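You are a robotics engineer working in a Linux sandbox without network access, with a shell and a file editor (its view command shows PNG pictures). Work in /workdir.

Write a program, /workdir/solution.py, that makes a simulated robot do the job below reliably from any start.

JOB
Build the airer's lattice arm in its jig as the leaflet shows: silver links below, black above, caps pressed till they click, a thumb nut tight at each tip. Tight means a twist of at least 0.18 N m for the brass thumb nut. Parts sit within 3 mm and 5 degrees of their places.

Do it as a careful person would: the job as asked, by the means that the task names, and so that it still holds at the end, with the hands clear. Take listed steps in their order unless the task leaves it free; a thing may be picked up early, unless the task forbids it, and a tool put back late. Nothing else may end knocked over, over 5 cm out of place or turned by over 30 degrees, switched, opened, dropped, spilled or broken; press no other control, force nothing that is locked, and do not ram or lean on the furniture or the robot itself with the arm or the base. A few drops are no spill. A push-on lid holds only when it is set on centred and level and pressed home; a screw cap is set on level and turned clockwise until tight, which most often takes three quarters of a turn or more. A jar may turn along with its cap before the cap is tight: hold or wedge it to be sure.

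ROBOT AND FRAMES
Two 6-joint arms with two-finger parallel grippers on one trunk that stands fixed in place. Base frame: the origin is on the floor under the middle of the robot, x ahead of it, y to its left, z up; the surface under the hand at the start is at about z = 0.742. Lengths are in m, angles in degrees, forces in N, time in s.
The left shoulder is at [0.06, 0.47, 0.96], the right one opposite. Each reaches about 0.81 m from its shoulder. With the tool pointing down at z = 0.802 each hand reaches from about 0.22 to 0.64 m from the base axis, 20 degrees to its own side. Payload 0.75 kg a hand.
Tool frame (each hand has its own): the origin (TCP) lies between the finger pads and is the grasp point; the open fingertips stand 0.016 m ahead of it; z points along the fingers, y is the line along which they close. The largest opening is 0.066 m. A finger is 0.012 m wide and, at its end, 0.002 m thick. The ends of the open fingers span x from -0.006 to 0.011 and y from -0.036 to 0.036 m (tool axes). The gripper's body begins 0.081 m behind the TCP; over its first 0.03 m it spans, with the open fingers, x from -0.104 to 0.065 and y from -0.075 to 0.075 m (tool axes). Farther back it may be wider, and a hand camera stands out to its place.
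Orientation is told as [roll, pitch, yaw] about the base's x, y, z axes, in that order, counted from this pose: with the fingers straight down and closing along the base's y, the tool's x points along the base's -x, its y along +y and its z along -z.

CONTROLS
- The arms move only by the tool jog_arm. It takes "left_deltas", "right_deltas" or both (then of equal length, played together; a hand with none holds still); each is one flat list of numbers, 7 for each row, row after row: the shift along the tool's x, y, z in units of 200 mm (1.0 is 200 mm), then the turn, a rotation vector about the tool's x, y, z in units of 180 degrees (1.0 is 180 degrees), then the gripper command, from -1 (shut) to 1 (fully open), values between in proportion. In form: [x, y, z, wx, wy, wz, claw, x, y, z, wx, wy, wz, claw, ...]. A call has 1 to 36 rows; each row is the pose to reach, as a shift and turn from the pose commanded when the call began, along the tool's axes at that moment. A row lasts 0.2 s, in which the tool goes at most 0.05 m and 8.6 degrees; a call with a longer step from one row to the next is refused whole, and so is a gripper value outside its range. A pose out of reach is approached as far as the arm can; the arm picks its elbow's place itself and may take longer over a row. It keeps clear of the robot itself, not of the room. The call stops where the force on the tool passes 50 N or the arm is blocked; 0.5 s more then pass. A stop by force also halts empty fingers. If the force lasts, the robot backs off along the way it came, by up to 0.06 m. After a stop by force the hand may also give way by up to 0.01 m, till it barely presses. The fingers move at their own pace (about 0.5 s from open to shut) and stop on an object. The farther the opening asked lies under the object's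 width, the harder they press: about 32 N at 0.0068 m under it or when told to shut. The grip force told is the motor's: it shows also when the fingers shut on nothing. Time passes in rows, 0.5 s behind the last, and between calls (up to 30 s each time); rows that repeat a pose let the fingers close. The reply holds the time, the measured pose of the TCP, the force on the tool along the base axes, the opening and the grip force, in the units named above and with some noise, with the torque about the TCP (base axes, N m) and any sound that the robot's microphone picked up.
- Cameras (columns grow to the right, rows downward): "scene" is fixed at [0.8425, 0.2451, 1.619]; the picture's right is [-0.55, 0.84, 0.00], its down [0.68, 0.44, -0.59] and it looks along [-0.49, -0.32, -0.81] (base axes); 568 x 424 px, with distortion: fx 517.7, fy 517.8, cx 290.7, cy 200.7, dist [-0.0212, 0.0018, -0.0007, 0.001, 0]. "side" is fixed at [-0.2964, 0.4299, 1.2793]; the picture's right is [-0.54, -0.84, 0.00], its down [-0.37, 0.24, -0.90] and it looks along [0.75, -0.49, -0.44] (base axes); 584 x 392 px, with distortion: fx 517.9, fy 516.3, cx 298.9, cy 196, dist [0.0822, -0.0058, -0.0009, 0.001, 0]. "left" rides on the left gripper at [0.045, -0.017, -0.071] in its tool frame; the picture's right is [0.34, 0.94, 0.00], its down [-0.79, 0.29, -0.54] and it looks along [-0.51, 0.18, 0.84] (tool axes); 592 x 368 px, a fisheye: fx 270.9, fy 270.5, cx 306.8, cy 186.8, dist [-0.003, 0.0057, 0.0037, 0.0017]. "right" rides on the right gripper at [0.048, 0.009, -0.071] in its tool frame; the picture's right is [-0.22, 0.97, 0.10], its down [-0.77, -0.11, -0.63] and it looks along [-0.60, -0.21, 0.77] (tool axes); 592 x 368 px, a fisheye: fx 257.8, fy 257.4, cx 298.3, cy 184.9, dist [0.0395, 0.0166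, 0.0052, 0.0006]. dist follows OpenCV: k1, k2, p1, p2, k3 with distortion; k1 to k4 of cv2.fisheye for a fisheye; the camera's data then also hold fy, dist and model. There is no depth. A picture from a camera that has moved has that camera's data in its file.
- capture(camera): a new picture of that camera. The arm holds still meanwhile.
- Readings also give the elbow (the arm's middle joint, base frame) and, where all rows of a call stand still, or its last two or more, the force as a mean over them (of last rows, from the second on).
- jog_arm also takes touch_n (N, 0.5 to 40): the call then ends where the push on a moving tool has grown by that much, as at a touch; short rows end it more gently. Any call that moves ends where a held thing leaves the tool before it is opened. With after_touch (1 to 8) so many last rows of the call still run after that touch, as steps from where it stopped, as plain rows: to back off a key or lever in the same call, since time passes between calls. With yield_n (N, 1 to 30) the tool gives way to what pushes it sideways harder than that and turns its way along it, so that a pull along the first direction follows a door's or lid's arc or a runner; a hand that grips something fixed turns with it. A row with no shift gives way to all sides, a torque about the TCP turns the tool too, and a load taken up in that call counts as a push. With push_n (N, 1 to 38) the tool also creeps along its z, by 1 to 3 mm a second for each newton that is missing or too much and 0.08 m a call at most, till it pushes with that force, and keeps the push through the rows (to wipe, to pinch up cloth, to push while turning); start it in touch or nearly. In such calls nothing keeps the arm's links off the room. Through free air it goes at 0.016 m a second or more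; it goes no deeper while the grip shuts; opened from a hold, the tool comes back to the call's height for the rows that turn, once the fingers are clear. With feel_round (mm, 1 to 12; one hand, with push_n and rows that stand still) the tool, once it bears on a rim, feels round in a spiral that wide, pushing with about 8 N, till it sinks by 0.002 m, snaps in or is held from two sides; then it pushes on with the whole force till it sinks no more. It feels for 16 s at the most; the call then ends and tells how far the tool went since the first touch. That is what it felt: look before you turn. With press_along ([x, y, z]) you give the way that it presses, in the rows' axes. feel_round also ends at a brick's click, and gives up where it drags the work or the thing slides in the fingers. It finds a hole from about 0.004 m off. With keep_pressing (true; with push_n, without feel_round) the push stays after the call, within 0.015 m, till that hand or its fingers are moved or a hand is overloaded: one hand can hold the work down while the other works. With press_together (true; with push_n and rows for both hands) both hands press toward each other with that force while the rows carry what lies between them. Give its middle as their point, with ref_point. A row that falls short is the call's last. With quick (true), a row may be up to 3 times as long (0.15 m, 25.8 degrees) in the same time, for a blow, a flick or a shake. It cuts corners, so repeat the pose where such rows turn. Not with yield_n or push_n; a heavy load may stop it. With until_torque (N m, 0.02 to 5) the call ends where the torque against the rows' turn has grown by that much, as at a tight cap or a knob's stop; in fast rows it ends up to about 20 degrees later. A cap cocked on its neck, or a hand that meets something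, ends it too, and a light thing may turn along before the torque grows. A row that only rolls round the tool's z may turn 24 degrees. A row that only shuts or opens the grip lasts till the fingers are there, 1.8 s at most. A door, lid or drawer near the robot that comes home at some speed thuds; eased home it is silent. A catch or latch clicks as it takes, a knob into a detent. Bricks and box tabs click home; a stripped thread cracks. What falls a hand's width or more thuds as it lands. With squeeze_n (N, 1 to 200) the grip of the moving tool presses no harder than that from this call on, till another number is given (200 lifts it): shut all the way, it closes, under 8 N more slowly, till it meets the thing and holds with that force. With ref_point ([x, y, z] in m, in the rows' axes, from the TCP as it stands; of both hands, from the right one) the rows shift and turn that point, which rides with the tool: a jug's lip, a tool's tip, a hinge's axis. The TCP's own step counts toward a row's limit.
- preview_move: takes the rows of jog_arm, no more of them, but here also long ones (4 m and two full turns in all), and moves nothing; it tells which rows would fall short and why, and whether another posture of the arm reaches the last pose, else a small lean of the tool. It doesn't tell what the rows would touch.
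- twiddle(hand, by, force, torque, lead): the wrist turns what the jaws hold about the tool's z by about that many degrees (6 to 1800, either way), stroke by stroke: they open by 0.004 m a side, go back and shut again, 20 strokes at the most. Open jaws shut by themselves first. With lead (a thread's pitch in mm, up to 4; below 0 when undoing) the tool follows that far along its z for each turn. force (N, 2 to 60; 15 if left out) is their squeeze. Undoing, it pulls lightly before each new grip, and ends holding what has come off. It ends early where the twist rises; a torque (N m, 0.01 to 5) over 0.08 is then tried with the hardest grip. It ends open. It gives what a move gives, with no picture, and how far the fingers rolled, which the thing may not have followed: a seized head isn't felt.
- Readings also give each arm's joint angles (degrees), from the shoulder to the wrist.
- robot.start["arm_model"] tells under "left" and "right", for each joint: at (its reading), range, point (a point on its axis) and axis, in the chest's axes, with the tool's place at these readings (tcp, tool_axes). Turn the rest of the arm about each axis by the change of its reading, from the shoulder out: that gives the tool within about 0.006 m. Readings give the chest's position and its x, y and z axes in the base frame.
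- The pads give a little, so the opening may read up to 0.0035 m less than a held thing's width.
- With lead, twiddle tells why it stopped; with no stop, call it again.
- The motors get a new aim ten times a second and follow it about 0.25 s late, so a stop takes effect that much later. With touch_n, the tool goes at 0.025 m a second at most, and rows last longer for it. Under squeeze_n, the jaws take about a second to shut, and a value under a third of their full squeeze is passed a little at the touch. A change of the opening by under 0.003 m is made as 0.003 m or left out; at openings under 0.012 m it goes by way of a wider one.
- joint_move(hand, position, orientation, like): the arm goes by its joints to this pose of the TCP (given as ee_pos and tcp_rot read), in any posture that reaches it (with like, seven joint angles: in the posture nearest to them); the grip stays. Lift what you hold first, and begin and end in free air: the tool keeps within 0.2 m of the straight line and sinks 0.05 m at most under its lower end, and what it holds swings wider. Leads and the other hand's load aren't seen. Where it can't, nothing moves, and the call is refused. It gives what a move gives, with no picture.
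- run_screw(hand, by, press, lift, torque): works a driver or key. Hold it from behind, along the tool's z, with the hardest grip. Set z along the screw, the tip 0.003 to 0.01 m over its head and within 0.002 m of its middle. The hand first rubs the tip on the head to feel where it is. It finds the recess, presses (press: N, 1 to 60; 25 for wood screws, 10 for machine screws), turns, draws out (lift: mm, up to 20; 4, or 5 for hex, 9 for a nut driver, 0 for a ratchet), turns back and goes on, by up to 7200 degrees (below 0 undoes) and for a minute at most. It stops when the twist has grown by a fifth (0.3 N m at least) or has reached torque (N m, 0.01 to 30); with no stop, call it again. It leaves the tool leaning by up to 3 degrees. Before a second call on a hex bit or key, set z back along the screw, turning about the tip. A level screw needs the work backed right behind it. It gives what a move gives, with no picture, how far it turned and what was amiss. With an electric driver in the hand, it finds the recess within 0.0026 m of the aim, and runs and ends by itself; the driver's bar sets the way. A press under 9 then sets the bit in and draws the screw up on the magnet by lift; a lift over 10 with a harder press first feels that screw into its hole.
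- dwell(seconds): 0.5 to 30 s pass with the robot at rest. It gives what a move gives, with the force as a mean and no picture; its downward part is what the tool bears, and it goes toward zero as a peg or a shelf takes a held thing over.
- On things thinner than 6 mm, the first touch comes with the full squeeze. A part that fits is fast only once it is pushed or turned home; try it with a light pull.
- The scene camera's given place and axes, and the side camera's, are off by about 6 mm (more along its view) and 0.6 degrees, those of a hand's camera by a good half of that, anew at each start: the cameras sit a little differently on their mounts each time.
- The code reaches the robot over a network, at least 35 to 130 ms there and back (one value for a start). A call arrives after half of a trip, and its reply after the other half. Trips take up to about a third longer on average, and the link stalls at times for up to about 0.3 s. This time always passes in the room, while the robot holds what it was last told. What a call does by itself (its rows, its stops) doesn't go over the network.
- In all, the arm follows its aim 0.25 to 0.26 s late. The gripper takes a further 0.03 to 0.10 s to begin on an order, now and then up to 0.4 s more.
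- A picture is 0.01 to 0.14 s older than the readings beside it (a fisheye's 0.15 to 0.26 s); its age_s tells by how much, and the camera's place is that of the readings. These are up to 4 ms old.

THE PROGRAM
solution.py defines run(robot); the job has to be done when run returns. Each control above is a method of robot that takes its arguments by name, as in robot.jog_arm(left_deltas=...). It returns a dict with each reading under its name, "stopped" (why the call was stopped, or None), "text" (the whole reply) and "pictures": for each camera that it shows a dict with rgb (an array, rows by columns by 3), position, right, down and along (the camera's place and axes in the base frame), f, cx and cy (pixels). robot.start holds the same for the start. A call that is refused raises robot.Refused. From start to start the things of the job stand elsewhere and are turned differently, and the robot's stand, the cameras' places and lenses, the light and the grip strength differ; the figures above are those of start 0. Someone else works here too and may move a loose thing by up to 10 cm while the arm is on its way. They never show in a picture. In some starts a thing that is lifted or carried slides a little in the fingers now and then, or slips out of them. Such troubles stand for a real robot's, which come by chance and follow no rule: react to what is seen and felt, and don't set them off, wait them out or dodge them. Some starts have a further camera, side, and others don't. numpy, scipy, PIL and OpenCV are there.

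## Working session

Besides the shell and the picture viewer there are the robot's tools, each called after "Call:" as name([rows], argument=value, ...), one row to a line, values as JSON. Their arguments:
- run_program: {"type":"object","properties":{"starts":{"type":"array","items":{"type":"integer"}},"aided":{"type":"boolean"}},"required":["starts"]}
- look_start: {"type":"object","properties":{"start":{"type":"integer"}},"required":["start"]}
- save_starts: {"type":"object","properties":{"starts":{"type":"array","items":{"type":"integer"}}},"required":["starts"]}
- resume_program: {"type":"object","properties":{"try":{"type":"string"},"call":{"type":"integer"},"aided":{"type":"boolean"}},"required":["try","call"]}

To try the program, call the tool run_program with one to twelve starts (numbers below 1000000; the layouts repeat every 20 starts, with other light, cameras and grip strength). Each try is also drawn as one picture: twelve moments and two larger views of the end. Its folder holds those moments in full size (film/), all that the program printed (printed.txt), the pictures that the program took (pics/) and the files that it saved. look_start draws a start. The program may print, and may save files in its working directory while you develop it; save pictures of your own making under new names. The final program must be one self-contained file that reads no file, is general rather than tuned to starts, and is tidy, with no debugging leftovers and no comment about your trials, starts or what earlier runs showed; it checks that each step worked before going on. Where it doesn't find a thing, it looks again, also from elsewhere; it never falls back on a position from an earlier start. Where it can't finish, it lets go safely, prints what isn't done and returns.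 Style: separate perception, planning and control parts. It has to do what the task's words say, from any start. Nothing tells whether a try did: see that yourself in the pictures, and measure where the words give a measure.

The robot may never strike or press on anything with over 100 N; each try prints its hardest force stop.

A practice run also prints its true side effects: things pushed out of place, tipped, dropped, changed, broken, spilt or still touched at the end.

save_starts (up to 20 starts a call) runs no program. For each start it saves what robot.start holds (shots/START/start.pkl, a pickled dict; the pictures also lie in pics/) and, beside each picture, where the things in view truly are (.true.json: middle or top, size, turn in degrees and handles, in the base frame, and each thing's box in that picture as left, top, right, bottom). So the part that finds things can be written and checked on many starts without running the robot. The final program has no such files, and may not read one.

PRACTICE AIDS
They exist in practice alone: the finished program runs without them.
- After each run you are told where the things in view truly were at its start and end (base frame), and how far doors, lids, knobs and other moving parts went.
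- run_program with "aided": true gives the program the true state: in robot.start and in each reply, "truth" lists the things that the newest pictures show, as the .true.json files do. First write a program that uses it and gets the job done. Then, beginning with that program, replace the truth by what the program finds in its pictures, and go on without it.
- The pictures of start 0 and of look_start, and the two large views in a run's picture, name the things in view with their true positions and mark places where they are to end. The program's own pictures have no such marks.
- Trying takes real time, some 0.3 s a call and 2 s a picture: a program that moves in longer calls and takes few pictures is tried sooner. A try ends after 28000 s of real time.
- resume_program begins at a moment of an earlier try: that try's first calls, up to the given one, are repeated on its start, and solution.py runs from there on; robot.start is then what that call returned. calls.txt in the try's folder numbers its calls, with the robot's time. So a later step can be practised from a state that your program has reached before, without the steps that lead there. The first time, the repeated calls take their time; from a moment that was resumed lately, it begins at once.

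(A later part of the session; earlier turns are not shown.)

```bash
cd /workdir && cat src/24_things.py
```

```text
# =============================================================================
# Perception: the board and the things on it
# =============================================================================

class Board:
    """The wooden board under the jig, with the rails of its two racks."""

    USUAL = np.array([-0.165, 0.113, 0.4])
    THICKNESS = 11.2 * MM
    RAIL_HEIGHT = 13.7 * MM
    pose = Pose()

    def __init__(self, views, jig):
        self.jig, self.top = jig, JIG.ground * jig.scale
        self.table, self.rack = self.top - self.THICKNESS, self.top + self.RAIL_HEIGHT
        chosen = [(view, view.shows(self._edges(self.USUAL).points)) for view in views]
        fit = Fit(lambda x: [(view.picture, self._edges(self.USUAL + x)[shown].placed(view.into))
                             for view, shown in chosen if shown.any()], [8 * MM] * 3, (14, 6, 2))
        self.near, self.far, self.half = self.USUAL + fit.x
        self.rails = [Prism((0.85 * self.near, y), (0.36 * self.far, y), 3 * MM, self.top, self.rack)
                      for y in self.half * np.array([-0.816, -0.713, 0.713, 0.816])]

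    def _edges(self, sizes):
        near, far, half = sizes
        corners = np.c_[[far, near, near, far, far], [half, half, -half, -half, half], [self.top] * 5]
        return Edges.join([Edges.line(a, b, np.cross(unit(b - a), UP), -BLUE, 40)
                           for a, b in zip(corners, corners[1:])])

    def beyond(self, points):
        """How far points lie outside the board's edge."""
        x, y = points[..., 0], points[..., 1]
        return np.max([self.near - x, x - self.far, abs(y) - self.half], 0)

    def beyond_jig(self, points):
        return np.max(abs(points[..., :2]) - JIG.half[:2] * self.jig.scale, -1)

    def hides(self, points, eye, margin):
        share = (self.top - points[:, 2:]) / (eye[2] - points[:, 2:])
        return (points[:, 2] < self.top - 2 * MM) & (self.beyond(points + share * (eye - points)) < margin + MM)

    @property
    def levels(self):
        """The heights of the jig's plate, the board and the table."""
        return [JIG.stripe_top * self.jig.scale, self.top, self.table]

    def level(self, points):
        return np.select([self.beyond_jig(points) < 0, self.beyond(points) < 0, True], self.levels)

    def grounded(self, thing):
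        """The thing set on the ground if it lies level just about there."""
        drop = thing.bottom - self.level(thing.middle)
        return thing.at(thing.pose.raised(-drop)) if drop < 3 * MM and np.sin(thing.pose.tilt) < 0.03 else thing

    def room(self, points):
        """How clear the points are of plate, board and table; less room is needed over them than beside them."""
        over = points[:, 2] + MM - np.c_[self.levels]
        return np.maximum(over, [self.beyond_jig(points) - MM, self.beyond(points) - MM, over[2]]).min()

    def wood(self, view):
        """How the bare board looks in a view."""
        points = grid(np.arange(self.near, self.far, 0.008), np.arange(-self.half, self.half, 0.008), [self.top])
        points = points[(self.beyond_jig(points) > 0) & view.shows(points)]
        return np.median(view.looks(points), 0) if len(points) > 20 else qualities(np.array([135, 108, 73]))

    def likeness(self, shape, view):
        """A picture of how much the view's colours are the shape's; hidden and glaring parts are undecided."""
        like = shape.likeness(qualities(view.picture.rgb), self.wood(view))
        like = np.maximum(like, UNDECIDED * (view.picture.rgb.min(2) > 200))
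        return np.float32(np.where(view.picture.usable, like, UNDECIDED))


UNDECIDED = 0.4


class Sighting:
    """A thing's pose fitted to views, starting from a guess and its doubt along the given axes."""

    def __init__(self, guess, views, screens, doubt, reaches=((8, 4), (3, 2)), axes=None):
        frame = Pose(guess.middle, axes)

        def pose(x):
            return frame @ Pose().nudged(x) @ frame.inverse() @ guess.pose

        self.thing, self.step, self.count, self.share = guess, np.zeros(6), 0, 0
        for stage in reaches:
            seen = [(view, edges) for view in views if len(edges := view.edges_of(self.thing, screens))]
            if not seen:
                return
            fit = Fit(lambda x: [(view.picture, edges.placed(view.into @ pose(x), guess.scale))
                                 for view, edges in seen], doubt, stage, self.step)
            self.thing, self.step = Thing(guess.shape, pose(fit.x), guess.scale, [view for view, _ in seen]), fit.x
        self.count, self.share = fit.count, fit.share

    @property
    def score(self):
        return self.count * self.share ** 2


def best_of(sightings):
    return max(sightings, key=lambda sighting: sighting.score, default=None)


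def lengthwise(thing, views, screens):
    """The thing; a link is shifted along itself if its ends and joints then agree much better with the views."""
    def shifted(shift):
        return thing.at(thing.pose @ Pose((shift, 0, 0)))

    if not thing.shape.is_link:
        return thing
    sightings = {shift: Sighting(shifted(shift * MM), views, screens, spread(1.5, 0.5, 0.05, 1), ((6, 3), (2,)))
                 for shift in range(-21, 22, 3)}
    best = best_of(sightings.values())
    return shifted(thing.pose.inverse()(best.thing.pose.p)[0] * (best.score > 1.4 * sightings[0].score))


def glimpses(shape, view, board, level):
    """Scores and rough poses at which a view shows the shape's colour and size, the best first."""
    cell, scale = 2 * MM, board.jig.scale
    xs, ys = np.arange(-0.26, 0.14, cell), np.arange(-0.48, 0.48, cell)
    points = grid(xs, ys, [level + shape.height * scale / 2]).reshape(len(xs), len(ys), 3)
    like = sample(board.likeness(shape, view), view.pixels(points)) - UNDECIDED
    in_range = (unit(view.camera.p - points)[..., 2] > 0.55) & (board.beyond(points) < 0.06)
    reach = int((shape.joints[-1, 0] + shape.radius) * scale / cell) + 5
    offsets = grid(*[np.arange(-reach, reach + 1) * cell] * 2).reshape(2 * reach + 1, -1, 2)
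    yaws = np.arange(0, 180 if shape.is_link else 1, 3) * DEG
    scores = []
    for yaw in yaws:
        beyond = Thing(shape, Pose(R=rot_z(yaw)), scale).distance(offsets)
        inside, around = (np.float32(mask / mask.sum()) for mask in (beyond < -MM, abs(beyond - 5 * MM) < 3 * MM))
        scores.append(cv2.filter2D(like * in_range, -1, inside) - cv2.filter2D(np.maximum(like, 0), -1, around) * 0.8)
    off_board = 0.2 * shape.is_link * ramp(board.beyond(points), 0, 0.04)
    scores, turns = np.max(scores, 0) - off_board, yaws[np.argmax(scores, 0)]
    while scores.max() > 0.25:
        best = np.unravel_index(scores.argmax(), scores.shape)
        thing = Thing(shape, Pose(np.r_[points[best][:2], level], rot_z(turns[best])), scale, [view])
        yield scores.max(), thing
        scores[thing.distance(points) < 6 * MM] = 0


def along_sight(thing, level):
    """The thing on another level, where it looks the same in its first view."""
    ray = thing.middle - thing.views[0].camera.p
    return thing.at(thing.pose.shifted(ray * (level - thing.pose.p[2]) / ray[2]))


def on_its_colour(guess, views, board):
    """The thing moved, mainly along the first view's sight, to where all views show its colour."""
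    maps = [cv2.GaussianBlur(board.likeness(guess.shape, view), (0, 0), 2) for view in views]
    covariance = np.diag(spread(3, 3, 7 if guess.shape.is_link else 0.1, 3) ** 2)
    ray = unit(guess.middle - views[0].camera.p)
    covariance[:3, :3] += np.outer(ray, ray) * (15 * MM) ** 2
    step = seek(lambda points, _: sum(sample(like, view.pixels(points)).sum(-1) for like, view in zip(maps, views)),
                guess.core(), guess.middle, covariance)
    moved = guess.at(guess.pose.shifted(step[:3])).turned(rot(step[3:]))
    unrolled = rot_z(moved.pose.yaw) @ rot_y(-np.arcsin(moved.pose.R[2, 0]) * guess.shape.is_link)
    return moved.turned(unrolled @ moved.pose.R.T)


def stud_evidence(link, view):
    """How much brassier the top of the stud is than that of the pin."""
    tops = link.point([np.r_[pin.a, pin.high - depth * MM] for pin in link.shape.pins for depth in (1, 3, 5)])
    pin, stud = (view.looks(tops) @ BRASS).reshape(2, 3).mean(1)
    return (stud - pin) * view.shows(tops).all()


def bore_evidence(cap, view):
    """Positive if the end that faces the camera is the cap's foot and has a bore, or its top and has none."""
    facing = unit(view.camera.p - cap.middle) @ cap.pose.R[:, 2]
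    centre = cap.shape.height * UP * (facing > 0)
    inner, ring = (cap.point(Edges.arc(centre, radius * MM, LIGHT, 12).points) for radius in (1, 4.8))
    darkness = np.median(view.looks(ring) @ LIGHT) - np.min(view.looks(inner) @ LIGHT)
    return -facing * np.clip(darkness - 0.3, -0.3, 0.3) * (abs(facing) > 0.25 and view.shows(inner).all())


def collar_evidence(nut, view):
    """Negative if the nut's rim and bore would agree clearly better with the view were it turned over."""
    as_it_is, turned = (Sighting(guess, [view], (), spread(2, 0.5, 0.5, 0.5)) for guess in (nut, nut.end_for_end()))
    return 1.2 * as_it_is.score - turned.score


def right_way_round(thing):
    """The thing turned end for end if its views tell so."""
    evidence = {SHORT_SILVER: stud_evidence, CAP: bore_evidence, NUT: collar_evidence}.get(thing.shape)
    return thing.end_for_end() if evidence and sum(evidence(thing, view) for view in thing.views) < 0 else thing


def pinched(thing, tool):
    """The thing in the tool's frame once the fingers have centred it and lined it up."""
    pose = tool.inverse() @ thing.pose
    point = pose.inverse()(Fingers.PAD) * [thing.shape.is_link, 0, 0] + thing.shape.height * thing.scale / 2 * UP
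    by_faces = abs(pose.R[1, 2]) > 0.7
    across = unit(pose.R @ (pose.R[1] * (UP if by_faces else [not thing.shape.is_link, 1, 0])))
    lined_up = rot(np.cross(across, (0, 1, 0))) @ pose.R
    return thing.at(Pose(pose(point) * [1, 0, 1], lined_up) @ Pose(-point))


def in_hand(held, view, just_taken):
    """The held thing in the tool's frame as a view shows it.

    Shutting fingers may push it along the ground, and later it may slide any way between the pads.
    """
    tool = view.tool
    guess = held.at(tool @ held.pose)
    doubt = spread(0.3, 0.05, 0.05, 0.3) + just_taken * np.array([2 * MM, 0, 0, 0, 0, 0])
    kept = Sighting(guess, [view], (), doubt, ((8, 4), (3, 2)) if just_taken else ((2.5, 2),), rot_z(tool.yaw))
    slide = np.r_[np.array([3, 0.2, 3]) * MM, np.array([0.1, 6, 0.2]) * DEG]
    slid = Sighting(lengthwise(guess, [view], ()), [view], (), slide, ((12, 6), (4, 2)), axes=tool.R)
    dbg('track', kept.count, round(kept.share, 2), kept.step[:3] * 1e3, '| slid', slid.count, round(slid.share, 2), slid.step[:3] * 1e3, slid.step[3:] / DEG, 'SLID' * bool(slid.score > 1.6 * kept.score))
    best = slid if slid.score > 1.6 * kept.score else kept
    return held.at(tool.inverse() @ best.thing.pose)


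class Bench:
    """What is known of the kit: which things lie loose, and which sit in the arm."""

    KIT = {LONG_SILVER: 2, SHORT_SILVER: 2, LONG_BLACK: 2, SHORT_BLACK: 2, CAP: 8, NUT: 2}

    def __init__(self, board):
        self.board, self.loose, self.fitted = board, [], {}

    @property
    def things(self):
        return [*self.loose, *self.fitted.values()]

    def others(self, thing):
        return [other for other in self.things if other is not thing]

    def screens(self, thing=None):
        """All that may hide a thing from a camera."""
        return [self.board, *self.others(thing)]

    def missing(self, shape):
        return self.KIT[shape] - sum(thing.shape is shape for thing in self.things)

    def is_buried(self, thing):
        cores = np.concatenate([other.core() for other in self.things])
        return np.any((thing.distance(cores) < 0) & (thing.local(cores)[:, 2] > thing.shape.height))

    def forget(self, thing):
        self.loose = [other for other in self.loose if other is not thing]
        self.fitted = {step: other for step, other in self.fitted.items() if other is not thing}

    def masked(self, view, shape, thing=None):
        """The view without the other known things, but for the links that a cap or nut may stand on."""
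        return view.without([other for other in self.others(thing) if shape.is_link or not other.shape.is_link])

    def leads(self, shape, view):
        """Where a view shows the shape's colour apart from the known things."""
        return glimpses(shape, self.masked(view, shape), self.board,
                        self.board.rack if shape.is_link else self.board.top)

    def colour_share(self, thing, view):
        """How much of the thing's colour a view shows in its place."""
        like = self.board.likeness(thing.shape, self.masked(view, thing.shape, thing))
        return sample(like, view.pixels(thing.core())).mean()

    def note_level_things(self, shape, views):
        """Notes the things that the first view shows lying level on the rack, the board or the table."""
        for _, lead in itertools.islice(self.leads(shape, views[0]), self.missing(shape) + 2):
            if not self.missing(shape):
                return
            guesses = [lead] if shape.is_link else [
                guess for guess in (lead, along_sight(lead, self.board.table))
                if abs(self.board.level(guess.middle + grid([-3 * MM, 3 * MM], [0], [0])) - guess.bottom).min() < MM]
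            sightings = [Sighting(guess, views, self.screens(), spread(4, 1 if shape.is_link else 0.4, 0.1, 4))
                         for guess in guesses]
            best = best_of(sightings)
            dbg('lead', shape.name, ps(lead.pose), round(_, 2), [(s.count, round(s.share, 2), len(s.thing.views), ps(s.thing.pose)) for s in sightings])
            if best and best.share > 0.78 and best.count > 15 and self.colour_share(best.thing, views[0]) > 0.6:
                self.loose.append(right_way_round(best.thing))

    def identify(self, guess, views):
        """Notes the thing near the guess, however it lies, if close views show it."""
        shape, screens = guess.shape, self.screens()
        rough = on_its_colour(guess, [self.masked(view, shape) for view in views], self.board)
        if shape.is_link:
            def sight(start):
                return Sighting(start, views, screens, spread(2, 3, 3, 2) * [1, 1, 1, 3, 1, 1], axes=start.pose.R)

            sightings = [sight(lengthwise(sight(start).thing, views, screens)) for start in (guess, rough)]
        else:
            turns = grid([0], [0, 180]), grid(np.arange(0, 360, 40), [50, 90, 130])
            sightings = [Sighting(rough.turned(rot_z(azimuth) @ rot_y(tilt)), views, screens, spread(2, 2, 12, 12),
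                                  ((5, 3), (3,), (2,))) for azimuth, tilt in np.concatenate(turns) * DEG]
        best = best_of(sightings)
        level = self._levelled(best.thing, views)
        dbg('identify', shape.name, [(s.count, round(s.share, 2), ps(s.thing.pose)) for s in (sightings[0], best, level)])
        upright_cap = shape is CAP and np.sin(best.thing.pose.tilt) < 0.5
        if upright_cap or level.score > (0.85 if shape.is_link else 0.7) * best.score:
            best = level
        colour = np.mean([self.colour_share(best.thing, view) for view in views])
        dbg('  colour', round(colour, 2), ps(right_way_round(best.thing).pose))
        if best.share > 0.5 and best.count > 30 and colour > 0.45:
            self.loose.append(right_way_round(best.thing))

    def _levelled(self, thing, views):
        """A sighting of the thing as lying level, and on the ground if that is near."""
        afloat = thing.turned(rot_z(thing.pose.yaw) @ thing.pose.R.T)
        level = self.board.grounded(afloat)
        return best_of(Sighting(guess, views, self.screens(), spread(1, 2 if level is afloat else 0.4, 0.1, 1), ((3, 2),))
                       for guess in [level, level.end_for_end()][:1 + (thing.shape is NUT)])

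    def confirm(self, thing, view):
        """Whether a new view shows the thing as it was; its pose is then made to agree with that view."""
        screens = self.screens(thing)
        guess = lengthwise(thing, [view], screens)
        in_all = Sighting(guess, thing.views + [view], screens, spread(1, 0.3, 0.2, 1), ((4, 2), (2,))).thing
        in_last = Sighting(self.board.grounded(in_all), [view], screens, spread(1.5, 0.05, 0.05, 1), ((6, 3), (2,)))
        dbg('confirm', thing.shape.name, in_last.count, round(in_last.share, 2), (in_all.pose.p - thing.pose.p) * 1e3, in_last.step[:3] * 1e3, in_last.step[3:] / DEG, round(self.colour_share(thing, view), 2))
        if in_last.share < 0.45 or self.colour_share(thing, view) < 0.35:
            self.forget(thing)
            return False
        found = in_all.at(in_last.thing.pose)
        thing.pose, thing.views = right_way_round(found).pose, found.views
        return thing.pose is found.pose

    def seated(self, goal, views):
        """The link in its seat as the views show it, or None if they don't."""
        free = Sighting(goal, views, self.screens(), spread(1.5, 1.5, 1, 1.5))
        level = Sighting(goal, views, self.screens(), spread(1.5, 0.1, 0.05, 1.5))
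        dbg('SEATED', *[(s.count, round(s.share, 2), s.step[:3] * 1e3, s.step[3:] / DEG) for s in (free, level)])
        if free.share > 0.55 and free.thing.sits_in(goal) and right_way_round(level.thing) is level.thing:
            return level.thing
        return None

    def review(self, view):
        """Forgets the loose things and the links that a view should show and doesn't."""
        for thing in self.loose + [link for link in self.fitted.values() if link.shape.is_link]:
            in_view = unit(view.camera.p - thing.middle)[2] > 0.55 and view.shows(thing.core()).any()
            if in_view and self.colour_share(thing, view) < 0.2:
                dbg('GONE', thing.shape.name, ps(thing.pose), thing in self.fitted.values())
                self.forget(thing)
```

```bash
cd /workdir && cat src/30_plan.py
```

```text
# =============================================================================
# Planning
# =============================================================================

CRUISE = 52 * MM

# The leaflet's steps: each thing and the crossings that it is to sit on.
Step = namedtuple("Step", "shape crossings")
LEAFLET = [*map(Step, [LONG_SILVER, LONG_SILVER, SHORT_SILVER, SHORT_SILVER], SILVER_SEATS),
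           *map(Step, [LONG_BLACK, LONG_BLACK, SHORT_BLACK, SHORT_BLACK], BLACK_SEATS),
           *(Step(CAP, (pivot,)) for pivot in sorted(PIVOTS, key=lambda pivot: (-pivot[1], -pivot[0]))),
           *(Step(NUT, (tip,)) for tip in TIPS)]


def pointing(position, heading, lean):
    """The tool with its fingers down, their tips leaning toward the heading and its camera behind."""
    return Pose(position, rot_z(heading) @ rot_y(np.pi - lean))


def mirrored(side, x, y, z, heading, lean):
    """A pose that is given for the left hand, with angles in degrees, for either hand."""
    sign = 1 if side == "left" else -1
    return pointing((x, sign * y, z), sign * heading * DEG, lean * DEG)


def pinch(point, heading, lean, depth):
    """The tool with the point between its pads and its fingertips' lowest corner depth below that."""
    behind = (depth - (Fingers.FRONT - Fingers.PAD[0]) * abs(np.sin(lean))) / np.cos(lean)
    return pointing(point, heading, lean) @ Pose((-Fingers.PAD[0], 0, behind - Fingers.END))


def above(tool, way=UP):
    """The tool drawn up till its fingertips clear all that is on the bench."""
    return tool.shifted(way * max(0, CRUISE - tool(Fingers.END * UP)[2]) / way[2])


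def off_ground(tool, opening, board):
    """The tool raised as far as its fingertips would be in the ground."""
    tips = tool(Fingers.outline(opening))
    return tool.raised(max(0, np.max(board.level(tips) - tips[:, 2])))


def seat(step, bench):
    """The thing as it is to sit in the arm, on the joints of the links that are there already."""
    shape, scale, places = step.shape, bench.board.jig.scale, []
    for crossing in step.crossings:
        below = [joint for link in bench.fitted.values() for joint in link.joints
                 if norm((joint - node(crossing) * scale)[:2]) < 5 * MM]
        places.append(np.mean(below or [node(crossing) * scale], 0)[:2])
    height = JIG.seat
    if not isinstance(shape, SilverLink):
        height += SilverLink.washer_top + (0 if shape.is_link else BlackLink.height)
    yaw = np.arctan2(*(places[-1] - places[0])[::-1])
    return Thing(shape, Pose(np.r_[np.mean(places, 0), height * scale], rot_z(yaw)), scale)


class Obstacles:
    """All that stands on the bench, for telling how much room there is."""

    def __init__(self, board, things):
        self.board = board
        solids = board.rails + [solid for thing in [board.jig, *things] for solid in thing.solids()]
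        self.a, self.b, self.radius, self.low, self.high = (np.array([getattr(solid, name) for solid in solids])
                                                            for name in ("a", "b", "radius", "low", "high"))

    def room(self, points, beneath=False):
        """The least distance of the points from any solid: beside it, over it or, if that is allowed, beneath it."""
        heights = points[:, None, 2]
        beside = segment_distance(points[:, None, :2], self.a, self.b) - self.radius
        return np.max([beside, heights - self.high, self.low - heights][:2 + beneath], 0).min()

    def entry(self, goal):
        """How far above a goal a thing has to be lined up with it."""
        under = goal.distance((self.a + self.b) / 2) < 0
        return np.max(self.high[under] - goal.bottom, initial=4 * MM)


# A hand takes a thing and sets it down.  The grip is the tool's pose in the
# thing's frame; start and goal are the thing before and after.  The hand may
# come down and lift a little aside, to reach under a link.
Move = namedtuple("Move", "cost side grip thing start goal aside", defaults=[np.zeros(3)])
NO_MOVE = Move(np.inf, None, None, None, None, None)


def cheapest(moves):
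    return sorted((move for move in moves if move.cost < np.inf), key=lambda move: move.cost)


class Planner:
    """Chooses things, hands and grips."""

    LEANS = np.arange(0, 36, 5) * DEG
    SWINGS = np.r_[-35, -30:51:10] * DEG
    FAIR_COST = 9
    RELAY_COST = 6
    PLATFORM_EDGE = np.array([0.175, np.inf, 0.835])

    def __init__(self, calibration):
        self.calibration = calibration
        self.setbacks = []

    @staticmethod
    def opening(thing):
        return thing.width + 10 * MM

    def strain(self, side, tool):
        """How awkward a pose is for an arm; infinite if it can't work there.

        Nearness to the robot's own platform counts, and so do setbacks that the hand has had in much the same pose.
        """
        joints = self.calibration.joints(side, tool.raised(0.03))
        _, _, elbow, twist, pitch, roll = abs(joints) / DEG
        if elbow < 36 or twist > 100 or not 15 < pitch < 105 or roll > 165:
            return np.inf
        hand = self.calibration.arms[side].pose(joints).raised(-0.03)(Fingers.ENVELOPE)
        room = (hand - self.PLATFORM_EDGE).max(1).min()
        if room < 2 * MM:
            return np.inf
        setbacks = sum(other == side and norm((pose.p - tool.p)[:2]) < 0.025 and np.sum(pose.R * tool.R) > 2.93
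                       for other, pose in self.setbacks)
        return 1.5 * setbacks ** 3 + np.sum(np.square(
            [max(0, 65 - elbow) / 15, roll / 130, twist / 60, max(0, 14 * MM - room) / (3 * MM)]))

    def lookout(self, point, side):
        """The hand and pose for a look at all that is near a point."""
        poses = [(hand, pointing(np.r_[point[:2], 0.15], heading, -10 * DEG) @ Pose((0.02, 0, 0)))
                 for hand in SIDES for heading in np.arange(-120, 121, 30) * DEG]
        poses += [(hand, mirrored(hand, -0.08, abs(point[1]), 0.16, 0, 0)) for hand in SIDES]
        return min(poses, key=lambda pose: min(99, self.strain(*pose)) + (pose[0] != side)
                   + 40 * norm((pose[1].p - point)[:2]))

    def viewpoint(self, thing, side, taken):
        """The hand and pose for a close look at a thing: first from above, then from other sides."""
        point, distance = thing.middle, 0.085 if thing.shape.is_link else 0.06
        options = []
        for hand, heading, lean in itertools.product(SIDES, np.arange(0, 360, 20) * DEG, self.LEANS[::2]):
            tool = pointing(point, heading, lean) @ Pose((-0.008, 0, -distance))
            tool = above(tool, -tool.R[:, 2])
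            ray = unit(point - tool(self.calibration.mounts[hand].p))
            gain = min((min(0.8, norm(ray - unit(point - view.camera.p))) for view in taken), default=-norm(ray + UP))
            end_on = abs(ray @ thing.pose.R[:, 0]) * thing.shape.is_link
            options.append((self.strain(hand, tool) + (hand != side) - 8 * gain + 5 * end_on, hand, tool))
        cost, hand, tool = min(options, key=lambda option: option[0])
        return (hand, tool) if cost < np.inf else None

    def grips(self, side, thing):
        """The ways to take a thing, as a cost and the tool's pose in the thing's frame."""
        shape, scale = thing.shape, thing.scale
        middle = shape.height * scale / 2
        if shape is NUT:
            return [(0, pinch(middle * UP, 0, 0, middle - 3.5 * MM))]
        if shape is CAP:
            return [((lean / (15 * DEG)) ** 2 + rise / MM, pinch(middle * UP, 0, lean, middle - 2.5 * MM - rise))
                    for lean, rise in grid([*self.LEANS, -10 * DEG, -20 * DEG], [0, 3 * MM])]
        grips, end = [], shape.joints[-1, 0] * scale
        for inset, heading, lean in grid(np.arange(15, 61, 5) * MM, [0, np.pi][:1 + shape.has_stud], self.LEANS):
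            point = ((inset * scale - end) * np.cos(heading), 0, middle)
            grip = pinch(point, heading, lean, middle + 3 * MM + 3 * MM * np.sin(lean))
            near_end = grip.inverse()([(-(end + 11 * MM) * np.cos(heading), 0, middle)])
            cost = (lean / (20 * DEG)) ** 2 + ((inset - 37 * MM) / (15 * MM)) ** 2
            grips.append((cost + 4 * (not self.calibration.in_sight(side, near_end)), grip))
        return grips

    def crowding(self, tool, thing, obstacles, beneath=False):
        """A cost for the want of room for a hand at a thing.  At a link, the ground may lift the hand a little."""
        fingers, body = tool(Fingers.outline(self.opening(thing))), tool(Fingers.BODY) - 10 * MM * UP
        points = np.r_[fingers, body]
        room = min(obstacles.room(points, beneath),
                   3 * obstacles.board.room(points + 6.5 * MM * UP * thing.shape.is_link))
        return (max(0, 4 * MM - room) / (1.5 * MM)) ** 2

    def stance(self, side, grip, options, obstacles):
        """The best of several poses of a thing for a hand to hold it in, and its cost."""
        best = np.inf, None
        strains = [self.strain(side, option.pose @ grip) for option in options]
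        for index in np.argsort(strains):
            if strains[index] >= best[0]:
                break
            cost = strains[index] + self.crowding(options[index].pose @ grip, options[index], obstacles)
            if cost < best[0]:
                best = cost, options[index]
        return best

    def holds(self, thing, obstacles, grips=None):
        """All the ways in which a hand can hold a thing where it is, the best first."""
        moves, alikes = [], thing.alikes()
        for side in SIDES:
            for cost, grip in grips or self.grips(side, thing):
                more, start = self.stance(side, grip, alikes, obstacles)
                moves.append(Move(cost + more, side, grip, thing, start, start))
        return cheapest(moves)

    def stamps(self, cap, bench):
        """The ways to set the corner of the shut fingertips on a cap's top, the best first."""
        top = CAP.height * cap.scale * UP
        grips = [((lean / (15 * DEG)) ** 2, pointing(top, 0, lean) @ Pose(-Fingers.CORNER)) for lean in self.LEANS[1:]]
        return self.holds(cap, Obstacles(bench.board, bench.others(cap)), grips)

    def transfer(self, holds, goals, obstacles):
        """The best move with one of the holds to one of the goals."""
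        best = NO_MOVE
        for hold in holds:
            if hold.cost < best.cost:
                more, goal = self.stance(hold.side, hold.grip, goals, obstacles)
                if hold.cost + more < best.cost:
                    best = hold._replace(cost=hold.cost + more, goal=goal)
        return best

    def free_spots(self, thing, obstacles, count):
        """Level places with room for the thing where both arms reach well, the best first."""
        board, base = obstacles.board, self.calibration.base()
        yaws = np.arange(0, 360, 15) * DEG if thing.shape.is_link else [0]
        spots = grid(np.arange(board.near, 0.03, 0.008), np.arange(-0.2, 0.2, 0.012), yaws)
        rim = thing.shape.body.rim(GREY, 6 * MM).points * thing.scale
        rims = np.array([Pose((x, y, board.top), rot_z(yaw))(rim) for x, y, yaw in spots])
        from_jig = board.beyond_jig(rims)
        from_step = np.minimum(-board.beyond(rims).max(1) / 2, np.maximum(from_jig.min(1), -from_jig.max(1)))
        level = from_step > (3 if thing.shape.is_link else 12) * MM
        spots, rims = spots[level], rims[level]
        room = np.array([obstacles.room(points) for points in rims])
        reach = np.max([norm(spots[:, :2] - base(arm.shoulder)[:2]) for arm in self.calibration.arms.values()], 0)
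        crowding = (np.maximum(0, 14 * MM - room) / (4 * MM)) ** 2
        rank = crowding + np.maximum(0, reach - 0.56) / 0.03 + np.random.default_rng(0).random(len(spots))
        for index in [index for index in np.argsort(rank) if room[index] > 3 * MM][:count]:
            x, y, yaw = spots[index]
            height = board.level(spots[index]) - thing.shape.foot * thing.scale
            yield crowding[index], thing.at(Pose((x, y, height), rot_z(yaw)))

    def relay(self, holds, goal, obstacles):
        """The best move to a free spot from which a hand can take the thing on to the goal."""
        onward, best = self.holds(goal, obstacles)[:40], NO_MOVE
        for cost, spot in self.free_spots(goal, obstacles, 80):
            cost += self.transfer(onward, spot.alikes(), obstacles).cost
            if cost < best.cost:
                first = self.transfer(holds[:40], spot.alikes(), obstacles)
                if cost + first.cost < best.cost:
                    best = first._replace(cost=cost + first.cost)
        return best

    def odd_holds(self, thing, bench, obstacles):
        """The ways to hold a cap or nut however it lies: across it, or a cap by its faces."""
        headings = np.arctan2(*thing.pose.R[1::-1, 2]) + np.arange(0, 360, 15) * DEG
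        for heading, lean, slide in grid(headings, self.SWINGS, [0, 12 * MM]):
            tool, aside = pointing(thing.middle, heading, lean) @ Pose(-Fingers.PAD), -slide * rot_z(heading)[:, 0]
            slant = abs(tool.R[:, 1] @ thing.pose.R[:, 2])
            if slant < 0.2 or slant > 0.98 and thing.shape is CAP:
                cost = (self.crowding(tool.shifted(aside), thing, obstacles) + self.crowding(tool, thing, obstacles, True)
                        + 20 * bench.is_buried(thing.at(thing.pose.shifted(aside)))
                        + (lean / (40 * DEG) + 0.25) ** 2 + slide / (4 * MM))
                for side in SIDES:
                    yield Move(cost + self.strain(side, tool), side, thing.pose.inverse() @ tool, *[thing] * 3, aside)

    def swings(self, hold):
        """The hold with swings of the hand that turn the thing toward upright, or from its head onto its side."""
        thing = hold.thing
        for lean in self.SWINGS:
            turned = thing.turned(pointing(UP, 0, lean).R @ (thing.pose @ hold.grip).R.T)
            left = turned.pose.tilt - (thing.pose.tilt > 135 * DEG) * np.pi / 2
            cost = min((left / (10 * DEG)) ** 2, 20) + (lean / (40 * DEG)) ** 2
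            yield hold._replace(cost=hold.cost + cost, goal=turned)

    def rescue(self, thing, bench, obstacles):
        """The best move that sets a toppled or hemmed-in cap or nut on a free spot, as upright as may be."""
        best, holds = NO_MOVE, cheapest(self.odd_holds(thing, bench, obstacles))
        swings = cheapest(swing for hold in holds for swing in self.swings(hold))[:16]
        for (cost, spot), swing in itertools.product(self.free_spots(thing, obstacles, 24), swings):
            if cost + swing.cost < best.cost:
                shift = np.r_[(spot.middle - swing.goal.middle)[:2], spot.bottom - swing.goal.bottom]
                goal = swing.goal.at(swing.goal.pose.shifted(shift))
                may_roll = goal.pose.tilt > 45 * DEG
                goals = [turned for heading in range(0, 360, 18) for turned in [goal.turned(rot_z(heading * DEG))]
                         if not may_roll or abs(turned.pose.R[1, 2]) < 0.25]
                move = self.transfer([swing._replace(cost=cost + swing.cost)], goals, obstacles)
                best = min(best, move, key=lambda move: move.cost)
        return best

    def next_move(self, goal, bench):
        """The best move toward having a loose thing at the goal.

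        Toppled and hemmed-in caps and nuts are seen to first, and caps are used from left to right.
        """
        things = sorted((thing for thing in bench.loose if thing.shape is goal.shape), key=lambda t: -t.middle[1])
        in_place, is_link, choices = [thing for thing in things if thing.sits_in(goal)], goal.shape.is_link, []
        for rank, thing in enumerate(in_place or things):
            obstacles, buried = Obstacles(bench.board, bench.others(thing)), 20 * bench.is_buried(thing)
            holds = self.holds(thing, obstacles) if is_link or thing.pose.tilt < 20 * DEG else []
            cost = (holds or [NO_MOVE])[0].cost + buried
            if cost > self.FAIR_COST and not (is_link or in_place):
                if (move := self.rescue(thing, bench, obstacles)).cost < cost:
                    return move
            extra = buried + 1.5 * rank * (not is_link)
            choices.append(([hold._replace(cost=hold.cost + extra) for hold in holds], obstacles))
        moves = cheapest(self.transfer(holds, goal.alikes(), obstacles) for holds, obstacles in choices)
        if not moves or moves[0].cost > self.RELAY_COST:
            relays = [self.relay(holds, goal, obstacles) for holds, obstacles in choices[:2]]
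            moves = cheapest(moves + [relay._replace(cost=relay.cost + self.RELAY_COST) for relay in relays])
        if not moves:
            raise Failed(f"no {goal.shape.name} was found within reach")
        return moves[0]
```

```bash
cd /workdir && cat src/40_control.py
```

```text
# =============================================================================
# Control
# =============================================================================

class Interrupted(Failed):
    """A call ended before its last row."""


class Microphone:
    """Counts how often caps are heard to snap on and to pop off again."""

    def __init__(self):
        self.snaps = self.pops = 0

    def listen(self, reply):
        sounds = " ".join(line for line in reply["text"].splitlines() if line.startswith("heard"))
        self.snaps += sounds.count("snap")
        self.pops += sounds.count("pop")
        return reply


class Friction:
    """How far a joint's command has to lie from where the joint is to come to rest."""

    FORWARD = np.array([0.13, -0.25, 0.05, 0.16, 0.2, 0.18]) * DEG
    BACKWARD = np.array([-0.13, -2.6, -0.75, -0.16, -0.2, -0.18]) * DEG
    SCATTER = np.array([0.07, 0.07, 0.17, 0.14, 0.16, 0.2]) * DEG
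    LEEWAY = 0.3 * DEG

    def __init__(self, arm):
        self.arm = arm
        self.learnt = np.zeros((3, 6))

    def lead(self, q, ways):
        """The lead at posture q for joints that go forward (1) or backward (-1), or stay (0)."""
        _, points, axes = self.arm.frames(q)
        upper, fore, tool = np.cross([unit(points[2] - points[1]), axes[3], axes[5]], -UP)
        sag = -DEG * np.array([0, (1.2 * upper + 0.8 * fore + 0.16 * tool) @ axes[1] - 1.6,
                               (1.2 * fore + 0.24 * tool) @ axes[2] - 1.08,
                               0.55 * tool @ axes[3], 0.45 * tool @ axes[4], 0])
        drift, forward, backward = self.learnt + [sag, self.FORWARD, self.BACKWARD]
        resting = np.maximum((forward + backward) / 2, forward - 0.6 * DEG)
        return drift + np.select([ways > 0, ways < 0], [forward, backward], resting)

    def learn(self, before, after, aim, ways):
        """Takes in how the joints came to rest after a free move, also those that moved unasked."""
        ways = np.where((ways == 0) & (abs(after - before) > 0.15 * DEG), np.sign(after - before), ways)
        surplus = np.clip(aim - after - self.lead(after, ways), -0.5 * DEG, 0.5 * DEG)
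        moved = (after - before) * ways > 0.06 * DEG
        surplus *= moved | (surplus * ways > 0)
        drift, forward, backward = self.learnt
        self.learnt = np.clip([0.9 * drift + 0.25 * surplus, 0.99 * forward + 0.1 * surplus * (ways > 0),
                               0.99 * backward + 0.1 * surplus * (ways < 0)], -self.LEEWAY, self.LEEWAY)


class Hand:
    """Moves one hand to true poses, making up for the joints' friction and sag."""

    STIFFNESS = np.array([200, 235, 400, 100, 180, 10.4])

    def __init__(self, robot, side, calibration, microphone):
        self.robot, self.side, self.calibration, self.microphone = robot, side, calibration, microphone
        self.arm = calibration.arms[side]
        self.friction = Friction(self.arm)
        self.claw = 1.0
        self.trim = Pose()
        self._read(robot.start)
        self.aim, self.aim_known = self.joints, False

    @property
    def pose(self):
        return self.trim @ self.calibration.tool(self.side, self.joints)

    def seen_at(self, pose):
        """Corrects the hand's pose, for moves nearby, by what its camera showed."""
        self.trim = pose @ self.calibration.tool(self.side, self.joints).inverse()

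    def _posture(self, pose):
        return self.calibration.joints(self.side, self.trim.inverse() @ pose)

    def _rates(self, focus):
        return jacobian(lambda turns: (self.pose @ Pose(focus)).step_to(
            self.trim @ self.calibration.tool(self.side, self.joints + turns) @ Pose(focus)), np.zeros(6), [1e-5] * 6)[1]

    def _read(self, reply):
        self.joints = self.arm.read_joints(reply)
        self.opening = reply[self.side + "_gripper_width"]
        self.force = np.array(reply[self.side + "_force"])  # dbg
        self.twist = reply[self.side + "_moment"][2]
        self.microphone.listen(reply)

    def _lose_aim(self):
        self.aim, self.aim_known = self.joints + self.friction.lead(self.joints, np.zeros(6)), False

    def _regain_aim(self):
        """Makes the commanded pose known again by an absolute move on the spot."""
        if self.aim_known:
            return
        pose = self.arm.pose(self.aim)
        angles = Rotation.from_matrix(pose.R @ rot_y(np.pi)).as_euler("xyz", degrees=True)
        try:
            reply = self.robot.joint_move(hand=self.side, position=pose.p.tolist(), orientation=angles.tolist())
        except self.robot.Refused:
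            return
        self._read(reply)
        self.aim_known = not reply["stopped"]

    def _play(self, aims, rest=0):
        """Commands these joint angles one after the other, then rests for some rows."""
        rows, last = [], self.aim
        for aim in aims:
            step = self.arm.pose(last).step_to(self.arm.pose(aim))
            row_turn = (22 if np.array_equal(aim[:5], last[:5]) else 8) * DEG
            count = int(max(norm(step[:3]) / 0.045, max(norm(step[3:]), *abs(aim - last)) / row_turn)) + 1
            rows += list(np.linspace(last, aim, count + 1)[1:])
            last = aim
        rows += [last] * rest
        for first in range(0, len(rows), 36):
            start, deltas = self.arm.pose(self.aim).inverse(), []
            for aim in rows[first:first + 36]:
                step = start @ self.arm.pose(aim)
                deltas += np.round(np.r_[step.p / 0.2, rotvec(step.R) / np.pi, self.claw], 8).tolist()
            reply = self.robot.jog_arm(**{self.side + "_deltas": deltas})
            self._read(reply)
            self.aim = aim
            if reply["stopped"] or "out of reach" in reply["text"]:
                self._lose_aim()
                raise Interrupted(f"the {self.side} hand was stopped: {reply['stopped'] or 'out of reach'}")

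    def _follow(self, path, rest):
        """Takes the joints along a path of postures."""
        aims, last, ways = [], self.joints, np.zeros(6)
        turned_at = self.joints
        for q in path:
            new = np.where(abs(q - last) > 0.03 * DEG, np.sign(q - last), ways)
            turned_at = np.where(new != ways, last, turned_at)
            if not aims:
                aims.append(last + self.friction.lead(last, new))
            aims.append(q + self.friction.lead(q, new))
            last, ways = q, new
        self._play(aims, rest)
        self.friction.learn(turned_at, self.joints, self.aim, ways * (abs(last - turned_at) > 0.5 * DEG))

    def travel(self, goal):
        """Goes through free air to a pose, turning about the vertical the way that the wrist allows."""
        self._regain_aim()
        self.trim = Pose()
        start, turns = self.pose, self._posture(goal) - self.joints
        by_joints = turns[0] - turns[5]
        yaw = by_joints + wrap(Pose(R=goal.R @ start.R.T).yaw - by_joints)
        tilt = rotvec(rot_z(-yaw) @ goal.R @ start.R.T)
        count = int(max(norm(goal.p - start.p) / 0.025, np.hypot(yaw, norm(tilt)) / (5 * DEG))) + 2
        shares = (1 - np.cos(np.linspace(0, np.pi, count + 1)[1:])) / 2
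        self._follow([self._posture(Pose(start.p + share * (goal.p - start.p),
                                         rot_z(share * yaw) @ rot(share * tilt) @ start.R))
                      for share in shares], rest=2)
        self._regain_aim()

    def glide(self, goal, focus=(0, 0, 0), pace=0.008, turn_pace=4 * DEG, rest=1):
        """Moves to a pose so that the focus, a point of the tool, goes in a straight line."""
        start, end = self.pose @ Pose(focus), goal @ Pose(focus)
        step = start.step_to(end)
        count = int(max(norm(step[:3]) / pace, norm(step[3:]) / turn_pace)) + 1
        poses = (start.nudged(step * k / count) @ Pose(focus).inverse() for k in range(1, count + 1))
        self._follow([self._posture(pose) for pose in poses], rest)

    def miss(self, goal, focus):
        """The shift of the focus and the turn that are left to a goal."""
        return (self.pose @ Pose(focus)).step_to(goal @ Pose(focus))

    def nudge(self, miss, focus, tolerance, free=True):
        """One small move, by those joints that make up most of the miss for the least scatter."""
        rates = self._rates(focus) / tolerance[:, None]
        wanted = miss / tolerance
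        best, turns = np.inf, None
        for chosen in grid(*[[0, 1]] * 6)[1:]:
            part = rates * chosen
            trial = np.linalg.solve(part.T @ part + np.eye(6) / (4 * DEG) ** 2, part.T @ wanted)
            left = abs(part @ trial - wanted)
            cost = np.sum(left ** 2 + 10 * np.maximum(0, left - 0.7) ** 2) + np.sum((part * Friction.SCATTER) ** 2)
            if cost < best:
                best, turns = cost, trial
        before, ways = self.joints, np.sign(turns)
        self._play([before + turns + self.friction.lead(before, ways)])
        if free:
            self.friction.learn(before, self.joints, self.aim, ways)

    def settle(self, goal, focus, tolerance, tries=16):
        """Nudges until the miss is within the tolerance, which widens slowly; tells if it got there."""
        for attempt in range(tries):
            miss = self.miss(goal, focus)
            share = miss / tolerance
            dbg('  settle',miss[:3]*1e3,miss[3:]/DEG)
            if max(norm(share[:2]), abs(share[2:]).max()) < 1 + 0.6 * attempt / tries:
                return True
            self.nudge(miss, focus, tolerance)
        return False

    def sink(self, goal, focus, tolerance, stride=2.5 * MM):
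        """Goes down toward a goal in short steps until something bears the hand; tells the height left."""
        stalls, miss = 0, self.miss(goal, focus)
        while stalls < 3 and miss[2] < 1.5 * MM:
            before = miss[2]
            miss[2] = -stride * (1 + 0.7 * stalls)
            self.nudge(miss, focus, tolerance, free=False)
            miss = self.miss(goal, focus)
            dbg('  sink',miss[:3]*1e3,miss[3:]/DEG,self.force)
            stalls = stalls + 1 if miss[2] - before < 0.5 * MM else 0
        return -miss[2]

    def press(self, pose, force, sideways=(0, 0)):
        """Presses down, and sideways, with so many newtons at the pose's place and the hand's present height."""
        q = self._posture(pose.raised(self.pose.p[2] - pose.p[2]))
        levers = self.trim.R @ self.calibration.base().R @ self.arm.rates(q, Fingers.PAD)[:3]
        ways = -np.sign(levers[2]) * (abs(levers[2]) > 0.03)
        self._play([q + self.friction.lead(q, ways) + np.r_[sideways, -force] @ levers / self.STIFFNESS])

    def unwind(self):
        """Rolls the wrist anticlockwise, as far as it goes."""
        self._play([np.r_[self.aim[:5], -160 * DEG]])

    def wind(self, centre, lead, stride, torque):
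        """Screws clockwise about an upright axis, as far as the wrist goes; tells if the torque was reached."""
        start, focus, angle, twists = self.pose, self.pose.inverse()(centre), 0, [0, 0, 0]
        while self.joints[5] < 145 * DEG and angle < 2 * np.pi:
            angle += min(stride, 162 * DEG - self.joints[5]) if twists[-1] < 0.45 * torque else 5 * DEG
            screwed = Pose(centre, rot_z(-angle)).raised(-lead * angle / (2 * np.pi))
            self.glide(screwed @ start.shifted(-centre), focus, turn_pace=7.2 * DEG, rest=0)
            twists.append(self.twist)
            dbg('  wind', round(angle / DEG), self.twist, round((self.aim - self.joints)[5] / DEG, 2), self.force, round(self.opening * 1e3, 1))
            if self.twist > torque or min(twists[-4:]) > 0.75 * torque:
                return True
        return False

    def open_to(self, opening):
        self.claw = float(np.clip(2 * opening / HandCamera.FULL_OPENING - 1, -1, 1))
        self._play([self.aim], rest=2)

    def holds(self, thing):
        return self.claw == -1 and -5 * MM < self.opening - thing.width < 1.5 * MM


class Rig:
    """Both hands and their cameras.  One hand at a time is over the bench."""

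    BENCH_LEVEL = 0.757
    PICTURE_AGE = 0.26

    def __init__(self, robot):
        self.robot, self.microphone, self.side = robot, Microphone(), None
        self.calibration = Calibration({side: ArmModel(side, robot.start) for side in SIDES})
        self.hands = {side: Hand(robot, side, self.calibration, self.microphone) for side in SIDES}
        self.cameras = {side: HandCamera(side, robot.start, self.calibration) for side in SIDES}

    @property
    def hand(self):
        return self.hands[self.side]

    def _capture(self, camera):
        """A picture from after the last move had ended."""
        time.sleep(self.PICTURE_AGE)
        return self.microphone.listen(self.robot.capture(camera=camera))["pictures"][camera]

    def _park(self, side):
        self.hands[side].travel(self.calibration.base() @ mirrored(side, 0.3, 0.36, 0.93, -20, 0))

    def get_bearings(self):
        """Finds the jig roughly with the fixed cameras, once the hands are out of their way."""
        first = {side: (self.robot.start["pictures"][side], hand.joints, hand.opening)
                 for side, hand in self.hands.items()}
        for side in SIDES:
            self._park(side)
        cameras = [camera for camera in ("scene", "side") if camera in self.robot.start["pictures"]]
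        for names in (cameras, cameras + list(SIDES)):
            pictures = [Picture(self._capture(name)) for name in names]
            rough = find_jig([View(picture, picture.told) for picture in pictures], self.BENCH_LEVEL)
            if rough:
                break
        else:
            raise Failed("the jig was not found")
        self.calibration.rough_jig = rough
        for side in SIDES:
            self.cameras[side].view(*first[side], things=())

    def use(self, side):
        """Parks the hand that is over the bench, unless it is this one."""
        if self.side not in (None, side):
            self._park(self.side)
        self.side = side

    def look(self, things=(), held=None):
        """A view from where the hand is."""
        view = self.cameras[self.side].view(self._capture(self.side), self.hand.joints, self.hand.opening, things, held)
        self.hand.seen_at(view.tool)
        keep(self, view, things, held)  # dbg
        return view

    def look_from(self, side, tool, things=()):
        """A view from a pose, or from as near to it as the hand gets."""
        self.use(side)
        with contextlib.suppress(Interrupted):
            self.hand.travel(tool)
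        return self.look(things)
```

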